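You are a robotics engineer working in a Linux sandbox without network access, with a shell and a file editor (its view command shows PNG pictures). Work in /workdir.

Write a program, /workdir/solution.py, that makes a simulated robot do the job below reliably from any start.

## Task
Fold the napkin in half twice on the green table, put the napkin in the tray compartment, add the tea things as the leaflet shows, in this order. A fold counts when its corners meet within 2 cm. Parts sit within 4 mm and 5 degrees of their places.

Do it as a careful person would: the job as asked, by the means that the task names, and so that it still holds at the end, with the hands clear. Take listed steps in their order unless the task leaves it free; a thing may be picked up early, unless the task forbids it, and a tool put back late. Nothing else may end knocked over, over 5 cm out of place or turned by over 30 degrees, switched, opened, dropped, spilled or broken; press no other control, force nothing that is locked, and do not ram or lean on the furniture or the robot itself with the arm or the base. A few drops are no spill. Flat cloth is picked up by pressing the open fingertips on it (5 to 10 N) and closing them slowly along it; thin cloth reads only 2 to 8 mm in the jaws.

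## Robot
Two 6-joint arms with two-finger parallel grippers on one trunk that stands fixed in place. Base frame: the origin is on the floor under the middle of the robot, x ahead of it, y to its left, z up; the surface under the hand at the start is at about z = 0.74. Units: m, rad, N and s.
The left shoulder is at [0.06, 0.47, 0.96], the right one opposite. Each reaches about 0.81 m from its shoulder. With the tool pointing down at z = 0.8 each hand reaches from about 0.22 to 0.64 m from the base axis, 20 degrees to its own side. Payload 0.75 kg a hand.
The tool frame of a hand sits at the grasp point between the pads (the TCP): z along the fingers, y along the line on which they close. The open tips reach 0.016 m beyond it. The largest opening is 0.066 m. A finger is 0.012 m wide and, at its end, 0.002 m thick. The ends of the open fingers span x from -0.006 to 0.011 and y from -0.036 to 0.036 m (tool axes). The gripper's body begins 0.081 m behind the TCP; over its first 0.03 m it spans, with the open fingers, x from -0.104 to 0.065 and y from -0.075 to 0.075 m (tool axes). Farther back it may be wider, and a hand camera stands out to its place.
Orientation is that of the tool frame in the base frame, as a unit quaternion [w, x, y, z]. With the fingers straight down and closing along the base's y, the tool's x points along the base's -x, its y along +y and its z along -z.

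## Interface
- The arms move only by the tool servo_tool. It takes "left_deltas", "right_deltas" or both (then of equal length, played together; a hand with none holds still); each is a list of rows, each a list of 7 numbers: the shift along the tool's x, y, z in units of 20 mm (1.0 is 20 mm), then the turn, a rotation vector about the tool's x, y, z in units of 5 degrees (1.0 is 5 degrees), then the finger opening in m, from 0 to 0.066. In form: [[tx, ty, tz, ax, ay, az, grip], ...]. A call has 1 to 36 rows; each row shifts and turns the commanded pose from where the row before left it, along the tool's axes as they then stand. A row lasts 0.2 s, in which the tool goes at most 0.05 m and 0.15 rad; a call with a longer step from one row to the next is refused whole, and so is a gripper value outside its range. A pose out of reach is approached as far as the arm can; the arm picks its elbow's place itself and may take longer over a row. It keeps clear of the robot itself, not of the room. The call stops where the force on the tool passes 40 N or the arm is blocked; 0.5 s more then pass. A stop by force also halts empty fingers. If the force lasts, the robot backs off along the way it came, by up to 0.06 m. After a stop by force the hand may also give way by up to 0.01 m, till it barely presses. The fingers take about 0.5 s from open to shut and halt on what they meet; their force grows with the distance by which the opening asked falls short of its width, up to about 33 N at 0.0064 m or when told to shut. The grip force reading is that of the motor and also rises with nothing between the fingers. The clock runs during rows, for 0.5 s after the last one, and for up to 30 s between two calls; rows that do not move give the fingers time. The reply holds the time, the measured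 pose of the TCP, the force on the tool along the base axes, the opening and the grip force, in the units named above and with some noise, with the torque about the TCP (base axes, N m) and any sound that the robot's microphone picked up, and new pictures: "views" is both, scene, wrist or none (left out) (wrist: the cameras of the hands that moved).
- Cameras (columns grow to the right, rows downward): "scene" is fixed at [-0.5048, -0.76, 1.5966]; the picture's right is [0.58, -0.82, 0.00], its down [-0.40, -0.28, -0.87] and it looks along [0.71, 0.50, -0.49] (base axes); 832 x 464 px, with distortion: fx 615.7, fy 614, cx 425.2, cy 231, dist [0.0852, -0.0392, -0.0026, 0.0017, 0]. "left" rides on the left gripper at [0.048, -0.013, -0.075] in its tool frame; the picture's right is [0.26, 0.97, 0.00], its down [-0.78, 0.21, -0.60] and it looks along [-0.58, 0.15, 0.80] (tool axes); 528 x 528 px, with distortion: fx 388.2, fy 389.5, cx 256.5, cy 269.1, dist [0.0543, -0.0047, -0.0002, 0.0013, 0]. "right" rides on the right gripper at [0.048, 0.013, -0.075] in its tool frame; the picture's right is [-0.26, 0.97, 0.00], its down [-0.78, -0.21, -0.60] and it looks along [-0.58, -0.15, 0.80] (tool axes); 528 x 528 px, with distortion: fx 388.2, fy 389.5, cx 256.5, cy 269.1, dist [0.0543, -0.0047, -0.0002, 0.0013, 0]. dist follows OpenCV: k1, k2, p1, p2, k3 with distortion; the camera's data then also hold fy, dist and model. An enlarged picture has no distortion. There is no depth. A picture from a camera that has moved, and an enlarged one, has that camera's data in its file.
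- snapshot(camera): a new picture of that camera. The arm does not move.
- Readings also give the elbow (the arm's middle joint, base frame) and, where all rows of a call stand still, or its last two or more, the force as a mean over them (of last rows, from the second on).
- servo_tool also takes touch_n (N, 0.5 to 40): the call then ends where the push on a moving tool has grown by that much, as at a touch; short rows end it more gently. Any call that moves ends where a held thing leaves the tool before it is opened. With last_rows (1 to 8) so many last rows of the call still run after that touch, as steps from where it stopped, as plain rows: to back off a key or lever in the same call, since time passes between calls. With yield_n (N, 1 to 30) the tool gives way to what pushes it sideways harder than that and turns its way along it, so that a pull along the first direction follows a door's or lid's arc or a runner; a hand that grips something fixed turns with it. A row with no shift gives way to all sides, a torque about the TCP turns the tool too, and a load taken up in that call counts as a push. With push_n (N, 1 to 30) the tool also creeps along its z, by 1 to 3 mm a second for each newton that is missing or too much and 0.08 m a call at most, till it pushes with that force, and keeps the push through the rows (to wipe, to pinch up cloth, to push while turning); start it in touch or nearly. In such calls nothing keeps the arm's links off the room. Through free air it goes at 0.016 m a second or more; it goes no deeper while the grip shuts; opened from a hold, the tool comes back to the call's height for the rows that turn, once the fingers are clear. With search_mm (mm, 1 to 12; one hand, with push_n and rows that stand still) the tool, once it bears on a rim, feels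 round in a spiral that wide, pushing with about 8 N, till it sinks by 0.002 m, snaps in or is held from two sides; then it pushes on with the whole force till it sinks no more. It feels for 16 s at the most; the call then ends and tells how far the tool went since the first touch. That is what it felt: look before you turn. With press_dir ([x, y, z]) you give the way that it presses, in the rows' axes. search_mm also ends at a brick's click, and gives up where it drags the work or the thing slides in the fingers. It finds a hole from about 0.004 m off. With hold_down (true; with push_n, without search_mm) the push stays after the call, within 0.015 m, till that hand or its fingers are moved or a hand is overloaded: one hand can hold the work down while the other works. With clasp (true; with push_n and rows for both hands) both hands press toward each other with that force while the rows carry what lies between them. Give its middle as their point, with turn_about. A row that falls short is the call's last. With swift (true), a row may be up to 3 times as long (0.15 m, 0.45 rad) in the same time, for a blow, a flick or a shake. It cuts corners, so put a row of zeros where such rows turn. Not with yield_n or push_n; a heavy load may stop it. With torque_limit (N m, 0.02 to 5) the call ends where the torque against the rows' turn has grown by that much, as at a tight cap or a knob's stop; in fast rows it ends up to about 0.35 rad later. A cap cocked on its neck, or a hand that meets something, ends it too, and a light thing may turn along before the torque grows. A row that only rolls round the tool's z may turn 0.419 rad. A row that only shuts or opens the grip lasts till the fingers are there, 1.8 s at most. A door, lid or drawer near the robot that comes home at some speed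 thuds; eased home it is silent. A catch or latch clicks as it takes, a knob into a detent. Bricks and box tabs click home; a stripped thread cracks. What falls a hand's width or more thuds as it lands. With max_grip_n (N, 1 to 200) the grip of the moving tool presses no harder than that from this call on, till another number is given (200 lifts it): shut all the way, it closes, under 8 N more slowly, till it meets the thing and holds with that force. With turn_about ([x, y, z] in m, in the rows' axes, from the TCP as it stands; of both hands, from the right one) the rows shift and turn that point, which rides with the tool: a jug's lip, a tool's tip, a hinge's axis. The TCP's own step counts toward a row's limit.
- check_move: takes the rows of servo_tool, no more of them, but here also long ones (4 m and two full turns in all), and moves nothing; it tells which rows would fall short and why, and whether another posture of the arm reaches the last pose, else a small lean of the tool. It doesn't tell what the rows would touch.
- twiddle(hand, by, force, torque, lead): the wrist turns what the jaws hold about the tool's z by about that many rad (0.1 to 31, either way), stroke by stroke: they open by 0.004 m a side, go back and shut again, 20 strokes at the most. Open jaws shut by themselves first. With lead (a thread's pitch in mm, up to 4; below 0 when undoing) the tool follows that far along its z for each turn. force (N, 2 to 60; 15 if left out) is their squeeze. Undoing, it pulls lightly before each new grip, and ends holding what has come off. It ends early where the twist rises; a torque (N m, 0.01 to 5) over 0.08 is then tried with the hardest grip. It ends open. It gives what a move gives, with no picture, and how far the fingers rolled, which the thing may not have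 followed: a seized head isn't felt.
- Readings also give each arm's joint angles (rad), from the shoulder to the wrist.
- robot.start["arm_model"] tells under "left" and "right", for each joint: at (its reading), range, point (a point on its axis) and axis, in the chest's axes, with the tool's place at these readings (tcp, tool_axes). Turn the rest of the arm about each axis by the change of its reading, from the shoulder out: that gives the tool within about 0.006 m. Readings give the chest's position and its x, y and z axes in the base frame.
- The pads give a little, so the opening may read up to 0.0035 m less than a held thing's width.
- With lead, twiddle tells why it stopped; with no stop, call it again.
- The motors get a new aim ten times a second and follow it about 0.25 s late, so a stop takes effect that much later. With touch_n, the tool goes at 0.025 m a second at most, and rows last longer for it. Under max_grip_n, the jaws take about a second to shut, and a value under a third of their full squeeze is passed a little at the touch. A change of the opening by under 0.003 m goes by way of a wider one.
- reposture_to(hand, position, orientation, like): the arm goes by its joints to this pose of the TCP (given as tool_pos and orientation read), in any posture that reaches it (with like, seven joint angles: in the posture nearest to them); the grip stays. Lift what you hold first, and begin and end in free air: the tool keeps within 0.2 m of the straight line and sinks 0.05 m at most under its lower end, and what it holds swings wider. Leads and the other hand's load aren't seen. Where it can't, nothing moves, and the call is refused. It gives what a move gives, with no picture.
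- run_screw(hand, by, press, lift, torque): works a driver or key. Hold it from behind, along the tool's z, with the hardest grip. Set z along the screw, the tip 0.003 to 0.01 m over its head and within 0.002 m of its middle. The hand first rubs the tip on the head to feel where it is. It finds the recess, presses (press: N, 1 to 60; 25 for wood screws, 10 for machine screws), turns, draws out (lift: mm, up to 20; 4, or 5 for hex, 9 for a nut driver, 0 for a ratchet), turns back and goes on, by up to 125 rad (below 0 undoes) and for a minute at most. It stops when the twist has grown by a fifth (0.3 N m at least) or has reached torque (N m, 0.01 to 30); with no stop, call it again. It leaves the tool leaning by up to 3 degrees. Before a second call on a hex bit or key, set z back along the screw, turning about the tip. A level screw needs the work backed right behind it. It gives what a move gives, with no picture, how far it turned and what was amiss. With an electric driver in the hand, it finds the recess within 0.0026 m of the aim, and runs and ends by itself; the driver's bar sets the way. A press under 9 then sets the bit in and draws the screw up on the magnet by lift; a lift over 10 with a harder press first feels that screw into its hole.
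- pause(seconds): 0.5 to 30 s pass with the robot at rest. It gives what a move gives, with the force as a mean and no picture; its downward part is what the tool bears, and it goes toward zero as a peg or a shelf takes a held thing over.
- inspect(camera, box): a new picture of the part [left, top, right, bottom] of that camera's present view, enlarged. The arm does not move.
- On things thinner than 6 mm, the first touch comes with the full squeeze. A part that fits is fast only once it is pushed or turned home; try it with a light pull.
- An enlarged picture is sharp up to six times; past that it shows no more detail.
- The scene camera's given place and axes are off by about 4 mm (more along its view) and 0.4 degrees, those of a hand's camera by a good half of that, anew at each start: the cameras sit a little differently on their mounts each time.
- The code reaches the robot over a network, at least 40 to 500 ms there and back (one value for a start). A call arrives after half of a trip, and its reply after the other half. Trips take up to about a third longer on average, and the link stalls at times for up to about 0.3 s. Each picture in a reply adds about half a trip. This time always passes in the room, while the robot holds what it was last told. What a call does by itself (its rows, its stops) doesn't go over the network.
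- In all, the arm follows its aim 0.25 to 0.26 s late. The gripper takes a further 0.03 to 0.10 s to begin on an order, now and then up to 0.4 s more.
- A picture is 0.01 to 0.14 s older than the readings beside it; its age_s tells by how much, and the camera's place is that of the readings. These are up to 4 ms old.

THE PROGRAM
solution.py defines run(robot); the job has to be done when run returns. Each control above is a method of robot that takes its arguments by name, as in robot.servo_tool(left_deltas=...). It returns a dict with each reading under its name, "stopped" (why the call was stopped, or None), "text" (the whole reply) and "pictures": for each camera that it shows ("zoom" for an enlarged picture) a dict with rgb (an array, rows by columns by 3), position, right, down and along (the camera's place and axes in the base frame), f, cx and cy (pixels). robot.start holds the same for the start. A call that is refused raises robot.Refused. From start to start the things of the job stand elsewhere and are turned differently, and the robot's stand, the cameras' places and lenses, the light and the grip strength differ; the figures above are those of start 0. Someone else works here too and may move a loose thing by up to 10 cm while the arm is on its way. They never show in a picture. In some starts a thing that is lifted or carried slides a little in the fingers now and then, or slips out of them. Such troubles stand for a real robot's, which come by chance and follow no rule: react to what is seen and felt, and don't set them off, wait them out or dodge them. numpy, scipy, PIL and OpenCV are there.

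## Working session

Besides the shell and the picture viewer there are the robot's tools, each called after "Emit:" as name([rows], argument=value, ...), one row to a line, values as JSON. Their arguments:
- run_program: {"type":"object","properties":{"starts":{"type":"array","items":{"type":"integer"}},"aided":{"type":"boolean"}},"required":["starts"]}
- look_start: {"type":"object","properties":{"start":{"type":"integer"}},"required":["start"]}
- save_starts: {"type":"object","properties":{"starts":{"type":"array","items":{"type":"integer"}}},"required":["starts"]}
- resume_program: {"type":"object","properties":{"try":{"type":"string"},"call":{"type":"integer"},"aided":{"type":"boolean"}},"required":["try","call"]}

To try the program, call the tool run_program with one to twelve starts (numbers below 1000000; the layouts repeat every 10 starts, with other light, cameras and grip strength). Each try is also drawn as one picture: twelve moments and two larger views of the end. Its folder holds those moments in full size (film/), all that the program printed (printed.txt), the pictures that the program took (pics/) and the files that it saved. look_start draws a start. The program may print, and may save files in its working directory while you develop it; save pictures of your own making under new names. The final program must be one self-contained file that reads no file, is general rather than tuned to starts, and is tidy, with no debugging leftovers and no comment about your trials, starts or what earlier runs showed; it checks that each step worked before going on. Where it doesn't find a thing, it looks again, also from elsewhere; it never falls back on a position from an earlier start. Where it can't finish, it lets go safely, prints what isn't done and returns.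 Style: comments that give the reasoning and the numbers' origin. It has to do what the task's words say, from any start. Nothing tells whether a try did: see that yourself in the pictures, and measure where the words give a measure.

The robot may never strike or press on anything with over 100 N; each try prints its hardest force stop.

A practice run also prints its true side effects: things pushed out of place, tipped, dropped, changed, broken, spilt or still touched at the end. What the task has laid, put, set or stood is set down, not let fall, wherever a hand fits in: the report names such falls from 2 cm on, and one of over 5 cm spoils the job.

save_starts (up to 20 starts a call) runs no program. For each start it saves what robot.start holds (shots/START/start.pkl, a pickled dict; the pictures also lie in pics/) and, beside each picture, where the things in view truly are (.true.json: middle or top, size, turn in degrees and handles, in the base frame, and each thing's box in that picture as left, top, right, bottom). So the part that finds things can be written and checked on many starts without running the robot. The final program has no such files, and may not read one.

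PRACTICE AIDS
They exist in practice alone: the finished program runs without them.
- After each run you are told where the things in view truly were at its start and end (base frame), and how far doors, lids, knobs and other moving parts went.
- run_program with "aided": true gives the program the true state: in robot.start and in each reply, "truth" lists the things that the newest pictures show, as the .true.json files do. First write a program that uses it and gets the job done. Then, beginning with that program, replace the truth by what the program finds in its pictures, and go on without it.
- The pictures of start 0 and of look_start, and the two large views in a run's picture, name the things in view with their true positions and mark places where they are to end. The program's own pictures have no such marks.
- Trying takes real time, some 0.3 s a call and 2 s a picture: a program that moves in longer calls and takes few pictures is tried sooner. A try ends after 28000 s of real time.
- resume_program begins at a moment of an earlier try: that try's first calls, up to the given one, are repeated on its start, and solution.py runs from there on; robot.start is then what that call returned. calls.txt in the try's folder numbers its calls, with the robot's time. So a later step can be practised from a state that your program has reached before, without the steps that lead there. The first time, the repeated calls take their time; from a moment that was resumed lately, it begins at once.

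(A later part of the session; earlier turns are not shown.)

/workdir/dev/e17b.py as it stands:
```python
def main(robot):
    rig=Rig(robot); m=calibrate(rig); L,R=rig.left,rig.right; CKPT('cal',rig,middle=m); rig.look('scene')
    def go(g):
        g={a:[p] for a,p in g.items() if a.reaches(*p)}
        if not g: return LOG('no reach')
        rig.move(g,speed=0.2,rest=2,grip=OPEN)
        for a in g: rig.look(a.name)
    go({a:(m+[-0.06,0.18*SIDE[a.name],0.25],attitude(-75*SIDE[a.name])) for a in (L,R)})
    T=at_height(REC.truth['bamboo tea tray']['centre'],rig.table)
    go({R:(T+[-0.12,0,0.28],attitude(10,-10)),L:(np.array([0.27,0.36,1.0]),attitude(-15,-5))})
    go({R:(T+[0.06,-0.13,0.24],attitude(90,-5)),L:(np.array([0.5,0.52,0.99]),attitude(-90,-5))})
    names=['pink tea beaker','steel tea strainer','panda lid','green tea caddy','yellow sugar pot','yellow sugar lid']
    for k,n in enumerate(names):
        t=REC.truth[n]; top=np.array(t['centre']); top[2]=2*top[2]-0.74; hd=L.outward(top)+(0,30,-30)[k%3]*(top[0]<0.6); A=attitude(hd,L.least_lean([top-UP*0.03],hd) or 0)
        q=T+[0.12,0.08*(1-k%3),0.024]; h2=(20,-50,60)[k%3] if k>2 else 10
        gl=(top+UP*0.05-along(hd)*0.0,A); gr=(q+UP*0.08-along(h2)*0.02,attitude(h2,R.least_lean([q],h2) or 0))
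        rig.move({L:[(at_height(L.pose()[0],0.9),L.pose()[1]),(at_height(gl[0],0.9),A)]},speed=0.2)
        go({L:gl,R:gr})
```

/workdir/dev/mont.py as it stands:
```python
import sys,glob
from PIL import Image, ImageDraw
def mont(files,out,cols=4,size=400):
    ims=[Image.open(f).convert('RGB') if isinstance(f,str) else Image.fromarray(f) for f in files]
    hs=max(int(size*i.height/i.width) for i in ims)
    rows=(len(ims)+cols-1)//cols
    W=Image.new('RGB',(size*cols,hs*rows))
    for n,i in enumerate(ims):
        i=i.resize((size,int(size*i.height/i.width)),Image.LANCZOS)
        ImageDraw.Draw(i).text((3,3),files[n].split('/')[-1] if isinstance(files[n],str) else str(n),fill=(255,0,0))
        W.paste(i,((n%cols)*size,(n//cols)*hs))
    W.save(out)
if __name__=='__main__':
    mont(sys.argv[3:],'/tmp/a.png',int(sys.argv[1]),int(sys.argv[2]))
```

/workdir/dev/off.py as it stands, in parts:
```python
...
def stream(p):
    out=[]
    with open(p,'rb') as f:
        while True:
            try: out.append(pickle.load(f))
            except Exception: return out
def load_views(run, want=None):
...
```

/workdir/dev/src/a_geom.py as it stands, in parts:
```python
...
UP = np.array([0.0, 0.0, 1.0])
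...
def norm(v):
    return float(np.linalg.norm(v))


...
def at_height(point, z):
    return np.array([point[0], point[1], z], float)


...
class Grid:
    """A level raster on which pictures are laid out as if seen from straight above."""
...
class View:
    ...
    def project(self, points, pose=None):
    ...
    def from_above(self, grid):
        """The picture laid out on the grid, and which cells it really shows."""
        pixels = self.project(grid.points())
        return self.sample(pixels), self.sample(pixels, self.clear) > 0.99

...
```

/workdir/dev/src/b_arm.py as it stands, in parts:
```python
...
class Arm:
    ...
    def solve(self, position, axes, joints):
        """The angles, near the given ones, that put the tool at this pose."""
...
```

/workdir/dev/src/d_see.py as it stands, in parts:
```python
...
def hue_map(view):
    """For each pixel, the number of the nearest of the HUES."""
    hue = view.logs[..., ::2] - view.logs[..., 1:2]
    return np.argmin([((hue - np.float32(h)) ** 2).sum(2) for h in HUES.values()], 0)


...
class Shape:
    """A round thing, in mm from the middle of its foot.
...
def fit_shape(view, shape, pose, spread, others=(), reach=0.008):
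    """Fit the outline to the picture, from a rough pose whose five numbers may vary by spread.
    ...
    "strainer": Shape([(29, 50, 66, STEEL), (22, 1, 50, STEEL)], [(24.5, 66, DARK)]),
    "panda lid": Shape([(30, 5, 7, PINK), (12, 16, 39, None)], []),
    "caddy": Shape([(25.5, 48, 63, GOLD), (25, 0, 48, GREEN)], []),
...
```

View /tmp/a.png

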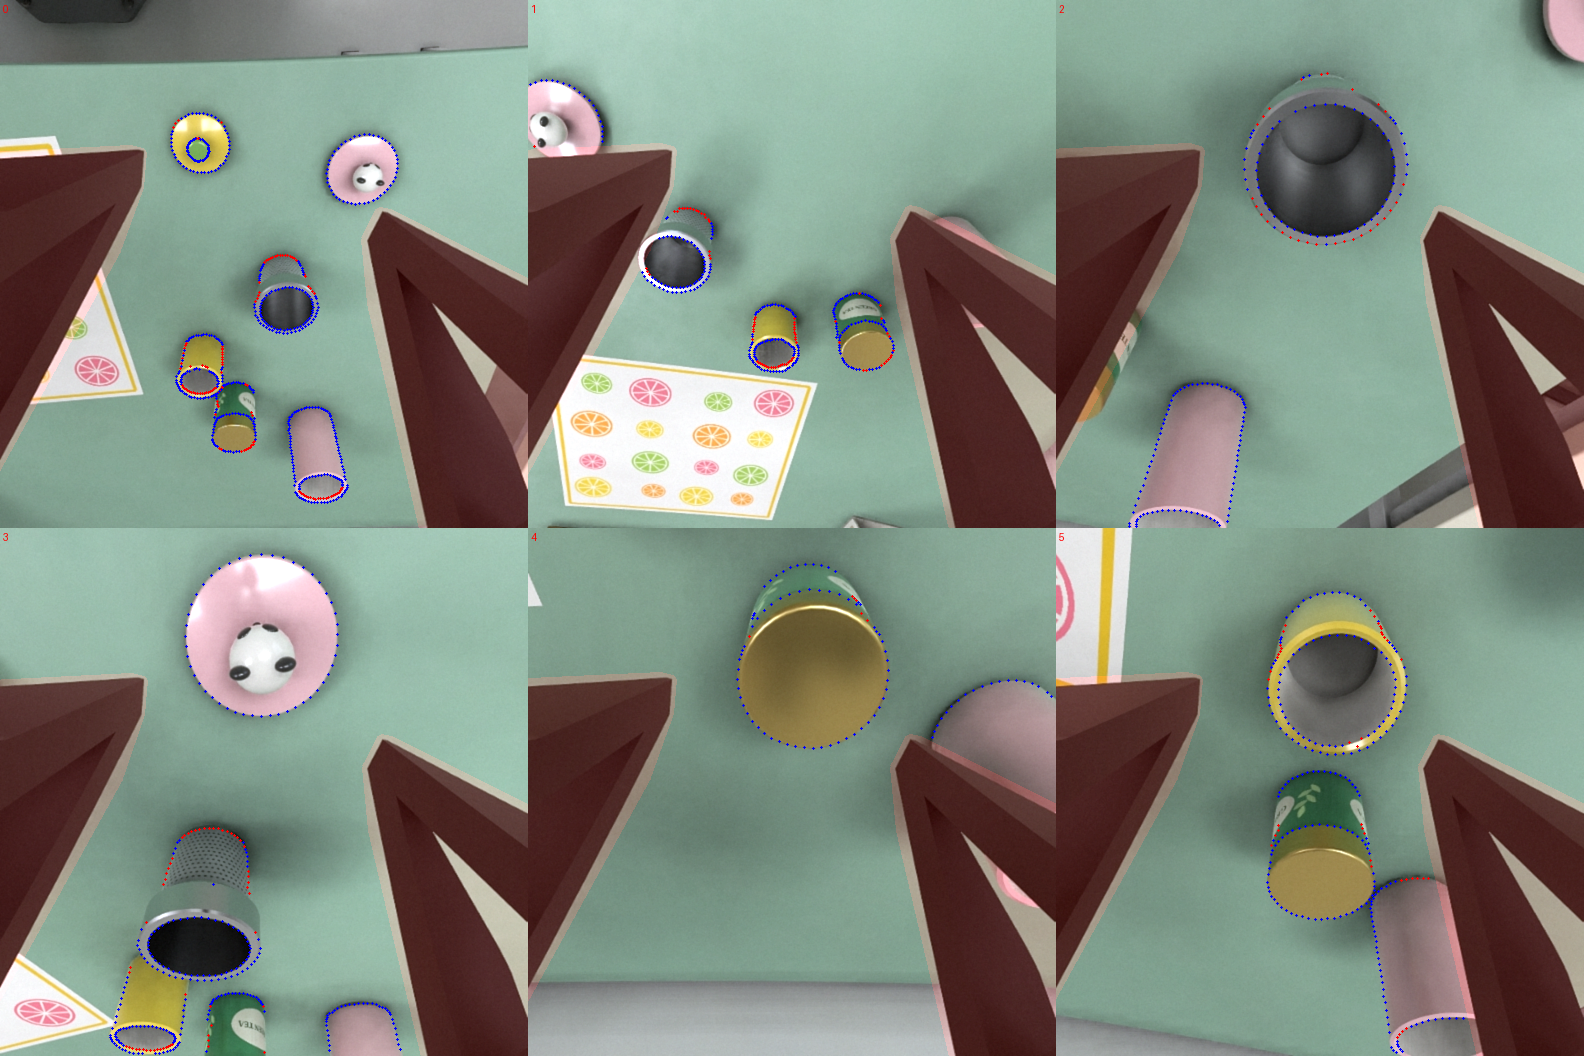

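```bash
cd /workdir; cat > /tmp/v.py <<'E'
exec(open('/workdir/dev/off.py').read())
names=['pink tea beaker','steel tea strainer','panda lid','green tea caddy','yellow sugar pot','yellow sugar lid']
D={k:[] for k in range(9)}
REC_=[Shape([],[(r,0,DARK)]) for r in (31.5,26.5,25.5)]
for s in (3,4,5,7,8,9):
  out=[]
  for v in load_views(f'runs/024_start{s}',lambda d:d['caller'][-1]=='go'):
    P=[(S,(at_height(v.truth[n]['centre'],v.table),np.eye(3))) for n,S in zip(names,SHAPES.values())]
    T=at_height(v.truth['bamboo tea tray']['centre'],v.table+.024)
    P+=[(S,(T+[0.119,0.08*(1-k),0],np.eye(3))) for k,S in enumerate(REC_)]; cs=[]
    for k,(S,p) in enumerate(P):
        if (p[0]-v.place)@v.axes[:,2]<0.05 or norm(p[0]-v.place)>0.33: continue
        q,sh,ok=fit_shape(v,S,p,[.01,.01,.002 if k<6 else 1e-4,.002,.002],P[:min(k,6)]+P[k+1:6],0.012)
        if ok<0.5 or sh<0.6: continue
        e,f,pts,outs,nr,tn=v.dbg; X=q[0]+pts@q[1].T; px=v.project(X)
        J=lambda d:((v.project(X+1e-4*d)-px)*nr).sum(1)*10
        keys=[(round(norm(a[:2])*1e3,1),round(a[2]*1e3,1) if any(abs(a[2]-z)<1e-6 for z in [0]+[d[j] for d in S.drums for j in (1,2)]) else 'w') for a in pts]
        D[k].append((((e-px)*nr).sum(1),np.c_[J(np.eye(3)[0]),J(np.eye(3)[1]),J(UP)],J(outs),keys,(q[0][2]-p[0][2])*1e3))
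        if k>5: cs.append((k-6,((q[0]-T)[:2]*1e3).round(1).tolist()))
    if cs: out.append(cs)
  print(s,out)
for k,L in D.items():
    keys=sorted({x for l in L for x in l[3]},key=str); n=2*len(keys)+3*len(L); A=[];b=[]
    for i,(r,J,Jr,ks,dz) in enumerate(L):
        a=np.zeros((len(r),n)); a[:,2*len(keys)+3*i:2*len(keys)+3*i+3]=J
        for j,x in enumerate(ks): a[j,2*keys.index(x)]=Jr[j]; a[j,2*keys.index(x)+1]=J[j,2]
        A.append(a); b.append(r)
    A=np.concatenate(A); b=np.concatenate(b); pr=np.r_[[1/3,1/3]*len(keys),[.01,.01,3]*len(L)]; x0=np.r_[[0,0]*len(keys),np.ravel([[0,0,-l[4]] for l in L])]
    if k>5: pr[1]=100
    w=np.ones(len(b))
    for _ in range(8):
        x=np.linalg.solve(A.T*w@A+np.diag(pr**2),A.T*w@b+pr**2*x0); w=1/(1+((A@x-b)/0.5)**2)
    print(k,len(L),'med %.2f'%np.median(abs(A@x-b)),[(key,(key[0]+x[2*j]).round(1),(x[2*j+1]).round(1)) for j,key in enumerate(keys)])
E
python3 /tmp/v.py | sed 's/np.float64//g'
```

```text
3 [[(2, [119.2, -79.7])]]
4 [[(2, [114.8, -83.5])], [(1, [116.3, -2.8])], [(2, [115.8, -83.1])], [(1, [115.3, -3.2])], [(1, [113.9, -3.8])]]
5 [[(2, [125.2, -76.5])], [(1, [124.3, 3.2])], [(2, [125.5, -76.2])], [(1, [123.3, 2.8])]]
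7 [[(2, [113.2, -81.9])], [(1, [113.9, -1.8])], [(2, [113.7, -81.8])], [(1, [113.3, -2.2])], [(2, [113.0, -81.8])], [(1, [112.4, -1.3])]]
8 [[(2, [116.3, -85.5])]]
9 [[(2, [117.5, -80.8])], [(1, [117.8, -1.0])], [(2, [117.8, -81.1])], [(2, [117.3, -80.7])], [(1, [116.5, -1.1])]]
0 6 med 0.24 [((26.5, (90.0)), (26.5), (-1.2)), ((30.0, 'w'), (30.2), (0.0)), ((30.0, (1.0)), (30.0), (0.0)), ((30.0, (90.0)), (30.4), (-1.1))]
1 8 med 0.37 [((22.0, 'w'), (22.8), (0.0)), ((22.0, (1.0)), (21.8), (0.2)), ((24.5, (66.0)), (24.5), (-2.1)), ((29.0, 'w'), (28.9), (-0.0)), ((29.0, (50.0)), (27.7), (-3.6)), ((29.0, (66.0)), (29.0), (-3.0))]
2 5 med 0.23 [((30.0, (5.0)), (30.3), (0.8)), ((30.0, (7.0)), (30.5), (1.5))]
3 4 med 0.33 [((25.0, 'w'), (24.1), (0.0)), ((25.0, (0.0)), (24.5), (2.1)), ((25.5, 'w'), (24.8), (0.0)), ((25.5, (48.0)), (24.6), (-0.4)), ((25.5, (63.0)), (24.8), (-0.1))]
4 8 med 0.48 [((20.5, (52.0)), (20.5), (-1.2)), ((24.0, 'w'), (23.3), (-0.0)), ((24.0, (1.0)), (23.9), (0.7)), ((24.0, (52.0)), (24.2), (-1.3))]
5 5 med 0.22 [((24.0, (5.0)), (24.1), (-0.6)), ((24.0, (7.0)), (24.3), (0.7)), ((9.0, 'w'), (8.8), (-0.0)), ((9.0, (22.0)), (8.6), (1.0)), ((9.0, (27.0)), (8.7), (-1.0))]Traceback (most recent call last):
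  File "/tmp/v.py", line 28, in <module>
    A=np.concatenate(A); b=np.concatenate(b); pr=np.r_[[1/3,1/3]*len(keys),[.01,.01,3]*len(L)]; x0=np.r_[[0,0]*len(keys),np.ravel([[0,0,-l[4]] for l in L])]
ValueError: need at least one array to concatenate
```

```bash
cd /workdir; sed -i 's/(31.5,26.5,25.5)/(32.5,26.5,25.8)/' /tmp/v.py; python3 /tmp/v.py | sed 's/np.float64//g' | sed -n '2p;3p;6p;13,15p'; cat > /tmp/w.py <<'E'
exec(open('/workdir/dev/off.py').read())
V=load_views('runs/024_start9',lambda d:d['caller'][-1]=='go' and d['camera']=='right')
v=V[1]; T=at_height(v.truth['bamboo tea tray']['centre'],v.table+.024)
ims=[v.from_above(Grid(T,0.2,0.0005))[0],V[4].from_above(Grid(T+[.12,0,0],0.14,0.00035))[0]]
pal=np.array([[200,200,200],[90,160,130],[255,150,200],[180,140,40],[255,255,0],[120,255,0],[0,110,60],[130,70,20]])
ims+=[pal[hue_map(V[0])],pal[hue_map(V[1])]]
V=load_views('runs/024_start9',lambda d:d['caller'][-1]=='go' and d['camera']=='left')
ims+=[pal[hue_map(V[1])],pal[hue_map(V[-2])]]
mont([np.clip(i,0,255).astype(np.uint8) for i in ims],'/tmp/a.png',3,528)
E
python3 /tmp/w.py
```

```text
4 [[(1, [116.3, -2.8])], [(1, [115.3, -3.2])], [(1, [113.9, -3.8])]]
5 [[(1, [124.3, 3.2])], [(2, [125.9, -76.3])], [(1, [123.3, 2.8])]]
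9 [[(1, [117.8, -1.0])], [(2, [118.2, -81.0])], [(1, [116.5, -1.1])]]Traceback (most recent call last):
  File "/tmp/v.py", line 28, in <module>
    A=np.concatenate(A); b=np.concatenate(b); pr=np.r_[[1/3,1/3]*len(keys),[.01,.01,3]*len(L)]; x0=np.r_[[0,0]*len(keys),np.ravel([[0,0,-l[4]] for l in L])]
ValueError: need at least one array to concatenate
```

View /tmp/a.png

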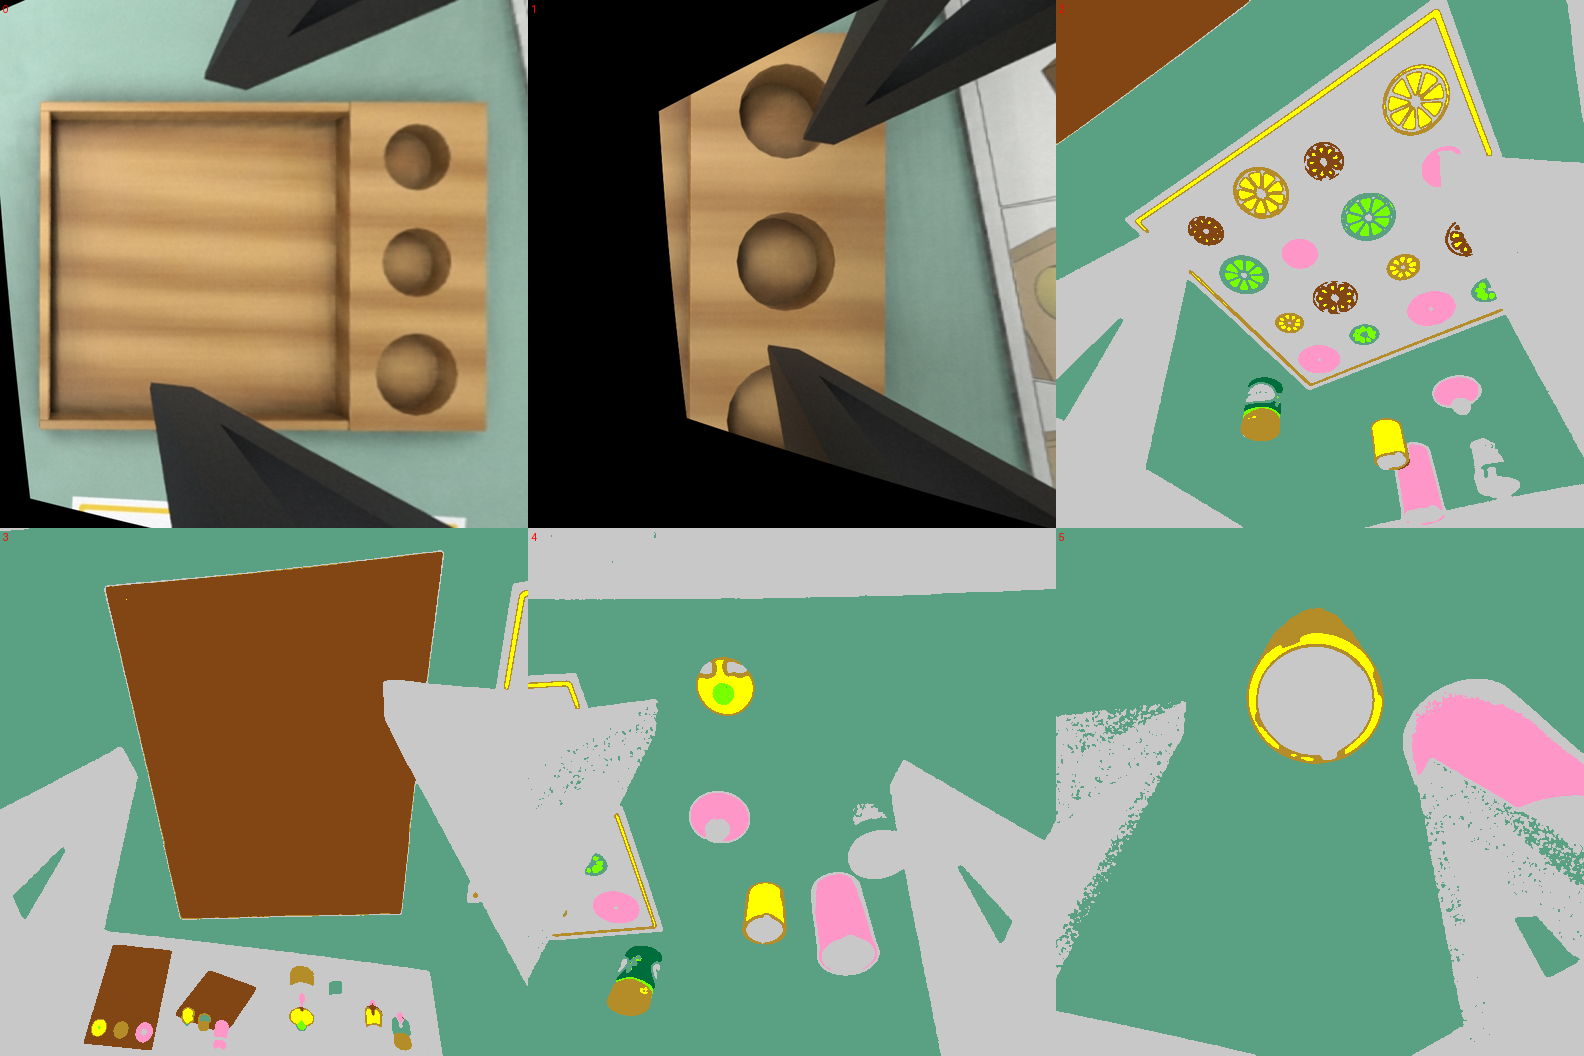

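```bash
cd /workdir; sed -i 's/(32.5,26.5,25.8)/(31,26,25)/; s/0.08\*(1-k),0\]/(.085,0,-.08)[k],0]/' /tmp/v.py; python3 /tmp/v.py | sed 's/np.float64//g' | sed -n '2p;3p;6p;13,15p'
```

```text
4 [[(2, [114.8, -83.6])], [(0, [115.5, 82.0]), (1, [115.7, -2.6])], [(1, [115.1, -3.1]), (2, [115.2, -82.8])], [(2, [114.9, -83.4])], [(0, [115.1, 82.0]), (1, [115.2, -2.7])], [(1, [115.2, -3.1]), (2, [115.3, -82.6])], [(1, [114.4, -4.0]), (2, [115.0, -83.3])]]
5 [[(2, [125.2, -76.6])], [(0, [122.3, 87.6]), (1, [123.7, 3.2])], [(1, [123.6, 2.8]), (2, [125.0, -76.2])], [(2, [125.1, -77.2])], [(0, [122.4, 87.8]), (1, [123.6, 3.4])], [(1, [123.1, 3.0]), (2, [124.2, -76.0])], [(1, [123.8, 2.5]), (2, [125.4, -76.9])]]
9 [[(2, [117.4, -80.9])], [(0, [116.9, 83.8]), (1, [117.2, -1.0])], [(1, [116.9, -1.3]), (2, [117.2, -81.1])], [(2, [117.4, -80.9])], [(0, [116.7, 84.1]), (1, [116.9, -0.9])], [(1, [117.0, -0.7]), (2, [117.2, -80.5])], [(1, [117.0, -1.3]), (2, [117.4, -81.2])]]
6 9 med 0.25 [((31.0, (0.0)), (30.7), (-0.0))]
7 22 med 0.21 [((26.0, (0.0)), (25.8), (-0.0))]
8 24 med 0.20 [((25.0, (0.0)), (24.8), (0.0))]
```

```bash
cd /workdir; cat > /tmp/w.py <<'E'
exec(open('/workdir/dev/off.py').read())
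C=stream('runs/024_start7/calls.pkl')
for n in (44,45,48,49):
    c=C[n]; r=c[2]; print(n,c[0],{k:len(v) for k,v in c[1].items()},r['stopped'],r.get('left_tool_pos'),r.get('left_force'),r.get('left_joint angles'))
print(np.array(C[48][1]['left_deltas'])[:,:6].round(2))
print(C[0][2]['arm_model']['left']['range'])
for run in ('021_start1','022_start1','023_start1'):
    print(run); os.system(f"grep -v '^ ' runs/{run}/log.txt | cut -c1-150 | head -14")
E
python3 -u /tmp/w.py
```

```text
44 snapshot {'camera': 5} None None None None
45 servo_tool {'left_deltas': 13} None [0.6944, 0.2093, 0.9077] [-20.4, 8.2, -1.6] [0.384, 1.082, 0.0, 0.372, 0.023, 1.194, -0.021]
48 servo_tool {'left_deltas': 8} stopped in row 4 (left hand): the force on the tool passed its limit at 40 N (the readings are from after the stop); the commanded pose is now the measured one [0.6672, 0.2255, 0.8787] [-21.9, 10.2, -0.7] [0.382, 1.007, 0.0, 0.576, 0.003, 1.204, 0.084]
49 servo_tool {'left_deltas': 13, 'right_deltas': 13} None [0.525, 0.3071, 0.8291] [11.8, -3.8, -4.7] [0.328, 0.63, 0.0, 1.421, 0.024, 1.082, 0.492]
[[ 0.12 -0.01  0.13  0.    0.12 -0.02]
 [ 0.56  0.21 -1.54 -0.22  0.37 -0.95]
 [ 1.2   0.4  -0.51 -0.24  0.75 -0.96]
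 [ 1.29  0.41 -0.43 -0.24  0.82 -0.92]
 [ 1.23  0.5  -0.34 -0.22  0.76 -0.92]
 [ 1.22  0.6  -0.23 -0.22  0.77 -0.92]
 [ 1.17  0.72 -0.15 -0.23  0.76 -0.92]
 [ 1.12  0.81 -0.06 -0.23  0.76 -0.92]]
[[-3.05433, 3.05433], [-1.81514, 1.22173], [0.0, 0.0], [0.03491, 3.10669], [-3.05433, 3.05433], [-1.8326, 2.19911], [-3.05433, 3.05433]]
021_start1
[2 34s]  left tip [ 0.2867 -0.0086  0.8244] F [-1.4 14.9  2.9] w 0.066 0.0
[2 34s]  right tip [ 0.4293 -0.0088  0.8054] F [-6.8 -9.4  2.3] w 0.066 0.1
[3 34s] 50 0.12 every row is in reach
[4 34s] 50 0.1 every row is in reach
[5 34s] 50 0.08 every row is in reach
[6 34s] 50 0.06 every row is in reach
[7 34s] 40 0.12 every row is in reach
[8 34s] 40 0.1 every row is in reach
[9 34s] 40 0.08 every row is in reach
[10 34s] 40 0.06 every row is in reach
[11 34s] 30 0.12 every row is in reach
[12 34s] 30 0.1 every row is in reach
[13 34s] 30 0.08 every row is in reach
[14 34s] 30 0.06 every row is in reach
022_start1
[1 64s]  own [[0.454, 0.158, 0.74], [0.467, -0.162, 0.74], [0.471, -0.163, 0.741], [0.455, 0.157, 0.74]] top 0.753 open 0.47 {}
[1 64s] 3
[7 77s] press right tip [ 0.4322 -0.0043  0.7426] F [-5.1 -6.7 16.3] w 0.066 0.2
[7 77s] press left tip [ 0.3384 -0.0107  0.7461] F [-2.7  3.6 14.9] w 0.066 0.0
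[8 85s] shut right tip [ 0.4321 -0.0044  0.7426] F [ 1.  -0.2 16.3] w 0.0026 5.3
[8 85s] shut left tip [ 0.3397 -0.0108  0.7461] F [-0.3 -0.8 13.2] w 0.0026 8.6
[9 86s] eased right tip [ 0.432  -0.0044  0.7428] F [ -8.9 -11.7   8.2] w 0.0024 4.8
[9 86s] eased left tip [ 0.3397 -0.0107  0.7463] F [-0.6  0.4  5.7] w 0.0024 8.5
[12 86s] shut own [[0.458, 0.119, 0.74], [0.471, -0.121, 0.74], [0.475, -0.124, 0.741], [0.458, 0.118, 0.743]] top 0.767 open 0.36 {}
[13 92s] up right tip [0.4282 0.0849 0.8894] F [-14.  -17.4  -0.9] w 0.0024 4.7
[13 92s] up left tip [0.3335 0.081  0.8873] F [  5.8 -16.4  -3.8] w 0.0024 9.3
[14 92s] up own [[0.451, 0.095, 0.761], [0.46, 0.085, 0.768], [0.466, 0.071, 0.767], [0.457, 0.107, 0.768]] top 0.91 open 0.06 {}
[14 92s] Traceback (most recent call last):
<run_path>.Trouble: the left hand can't reach [ 0.332 -0.064  0.766]
023_start1
[1 64s]  own [[0.454, 0.158, 0.74], [0.467, -0.162, 0.74], [0.471, -0.163, 0.741], [0.455, 0.157, 0.74]] top 0.753 open 0.47 {}
[1 64s] 3
[7 76s] press right tip [ 0.4367 -0.0033  0.7426] F [-5.2 -6.5 15.5] w 0.066 0.0
[7 76s] press left tip [ 0.3426 -0.0093  0.7457] F [ 0.  -5.7 15.1] w 0.066 0.0
[8 85s] shut right tip [ 0.4369 -0.0036  0.7426] F [-5.3 -6.1 15.6] w 0.0024 6.8
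[8 85s] shut left tip [ 0.344  -0.0088  0.746 ] F [ 0.2 -6.6 15.1] w 0.0022 15.7
[9 87s] eased right tip [ 0.4374 -0.0028  0.7425] F [10.9 14.6 10.3] w 0.0024 6.2
[9 87s] eased left tip [ 0.3441 -0.0085  0.7461] F [ 1.8 -9.1  6.9] w 0.002 15.4
[9 87s] Traceback (most recent call last):
<run_path>.Trouble: the right hand can't reach [0.435 0.08  0.903]

[9 87s] real time 118.70929336547852 cpu 0.509047786
```

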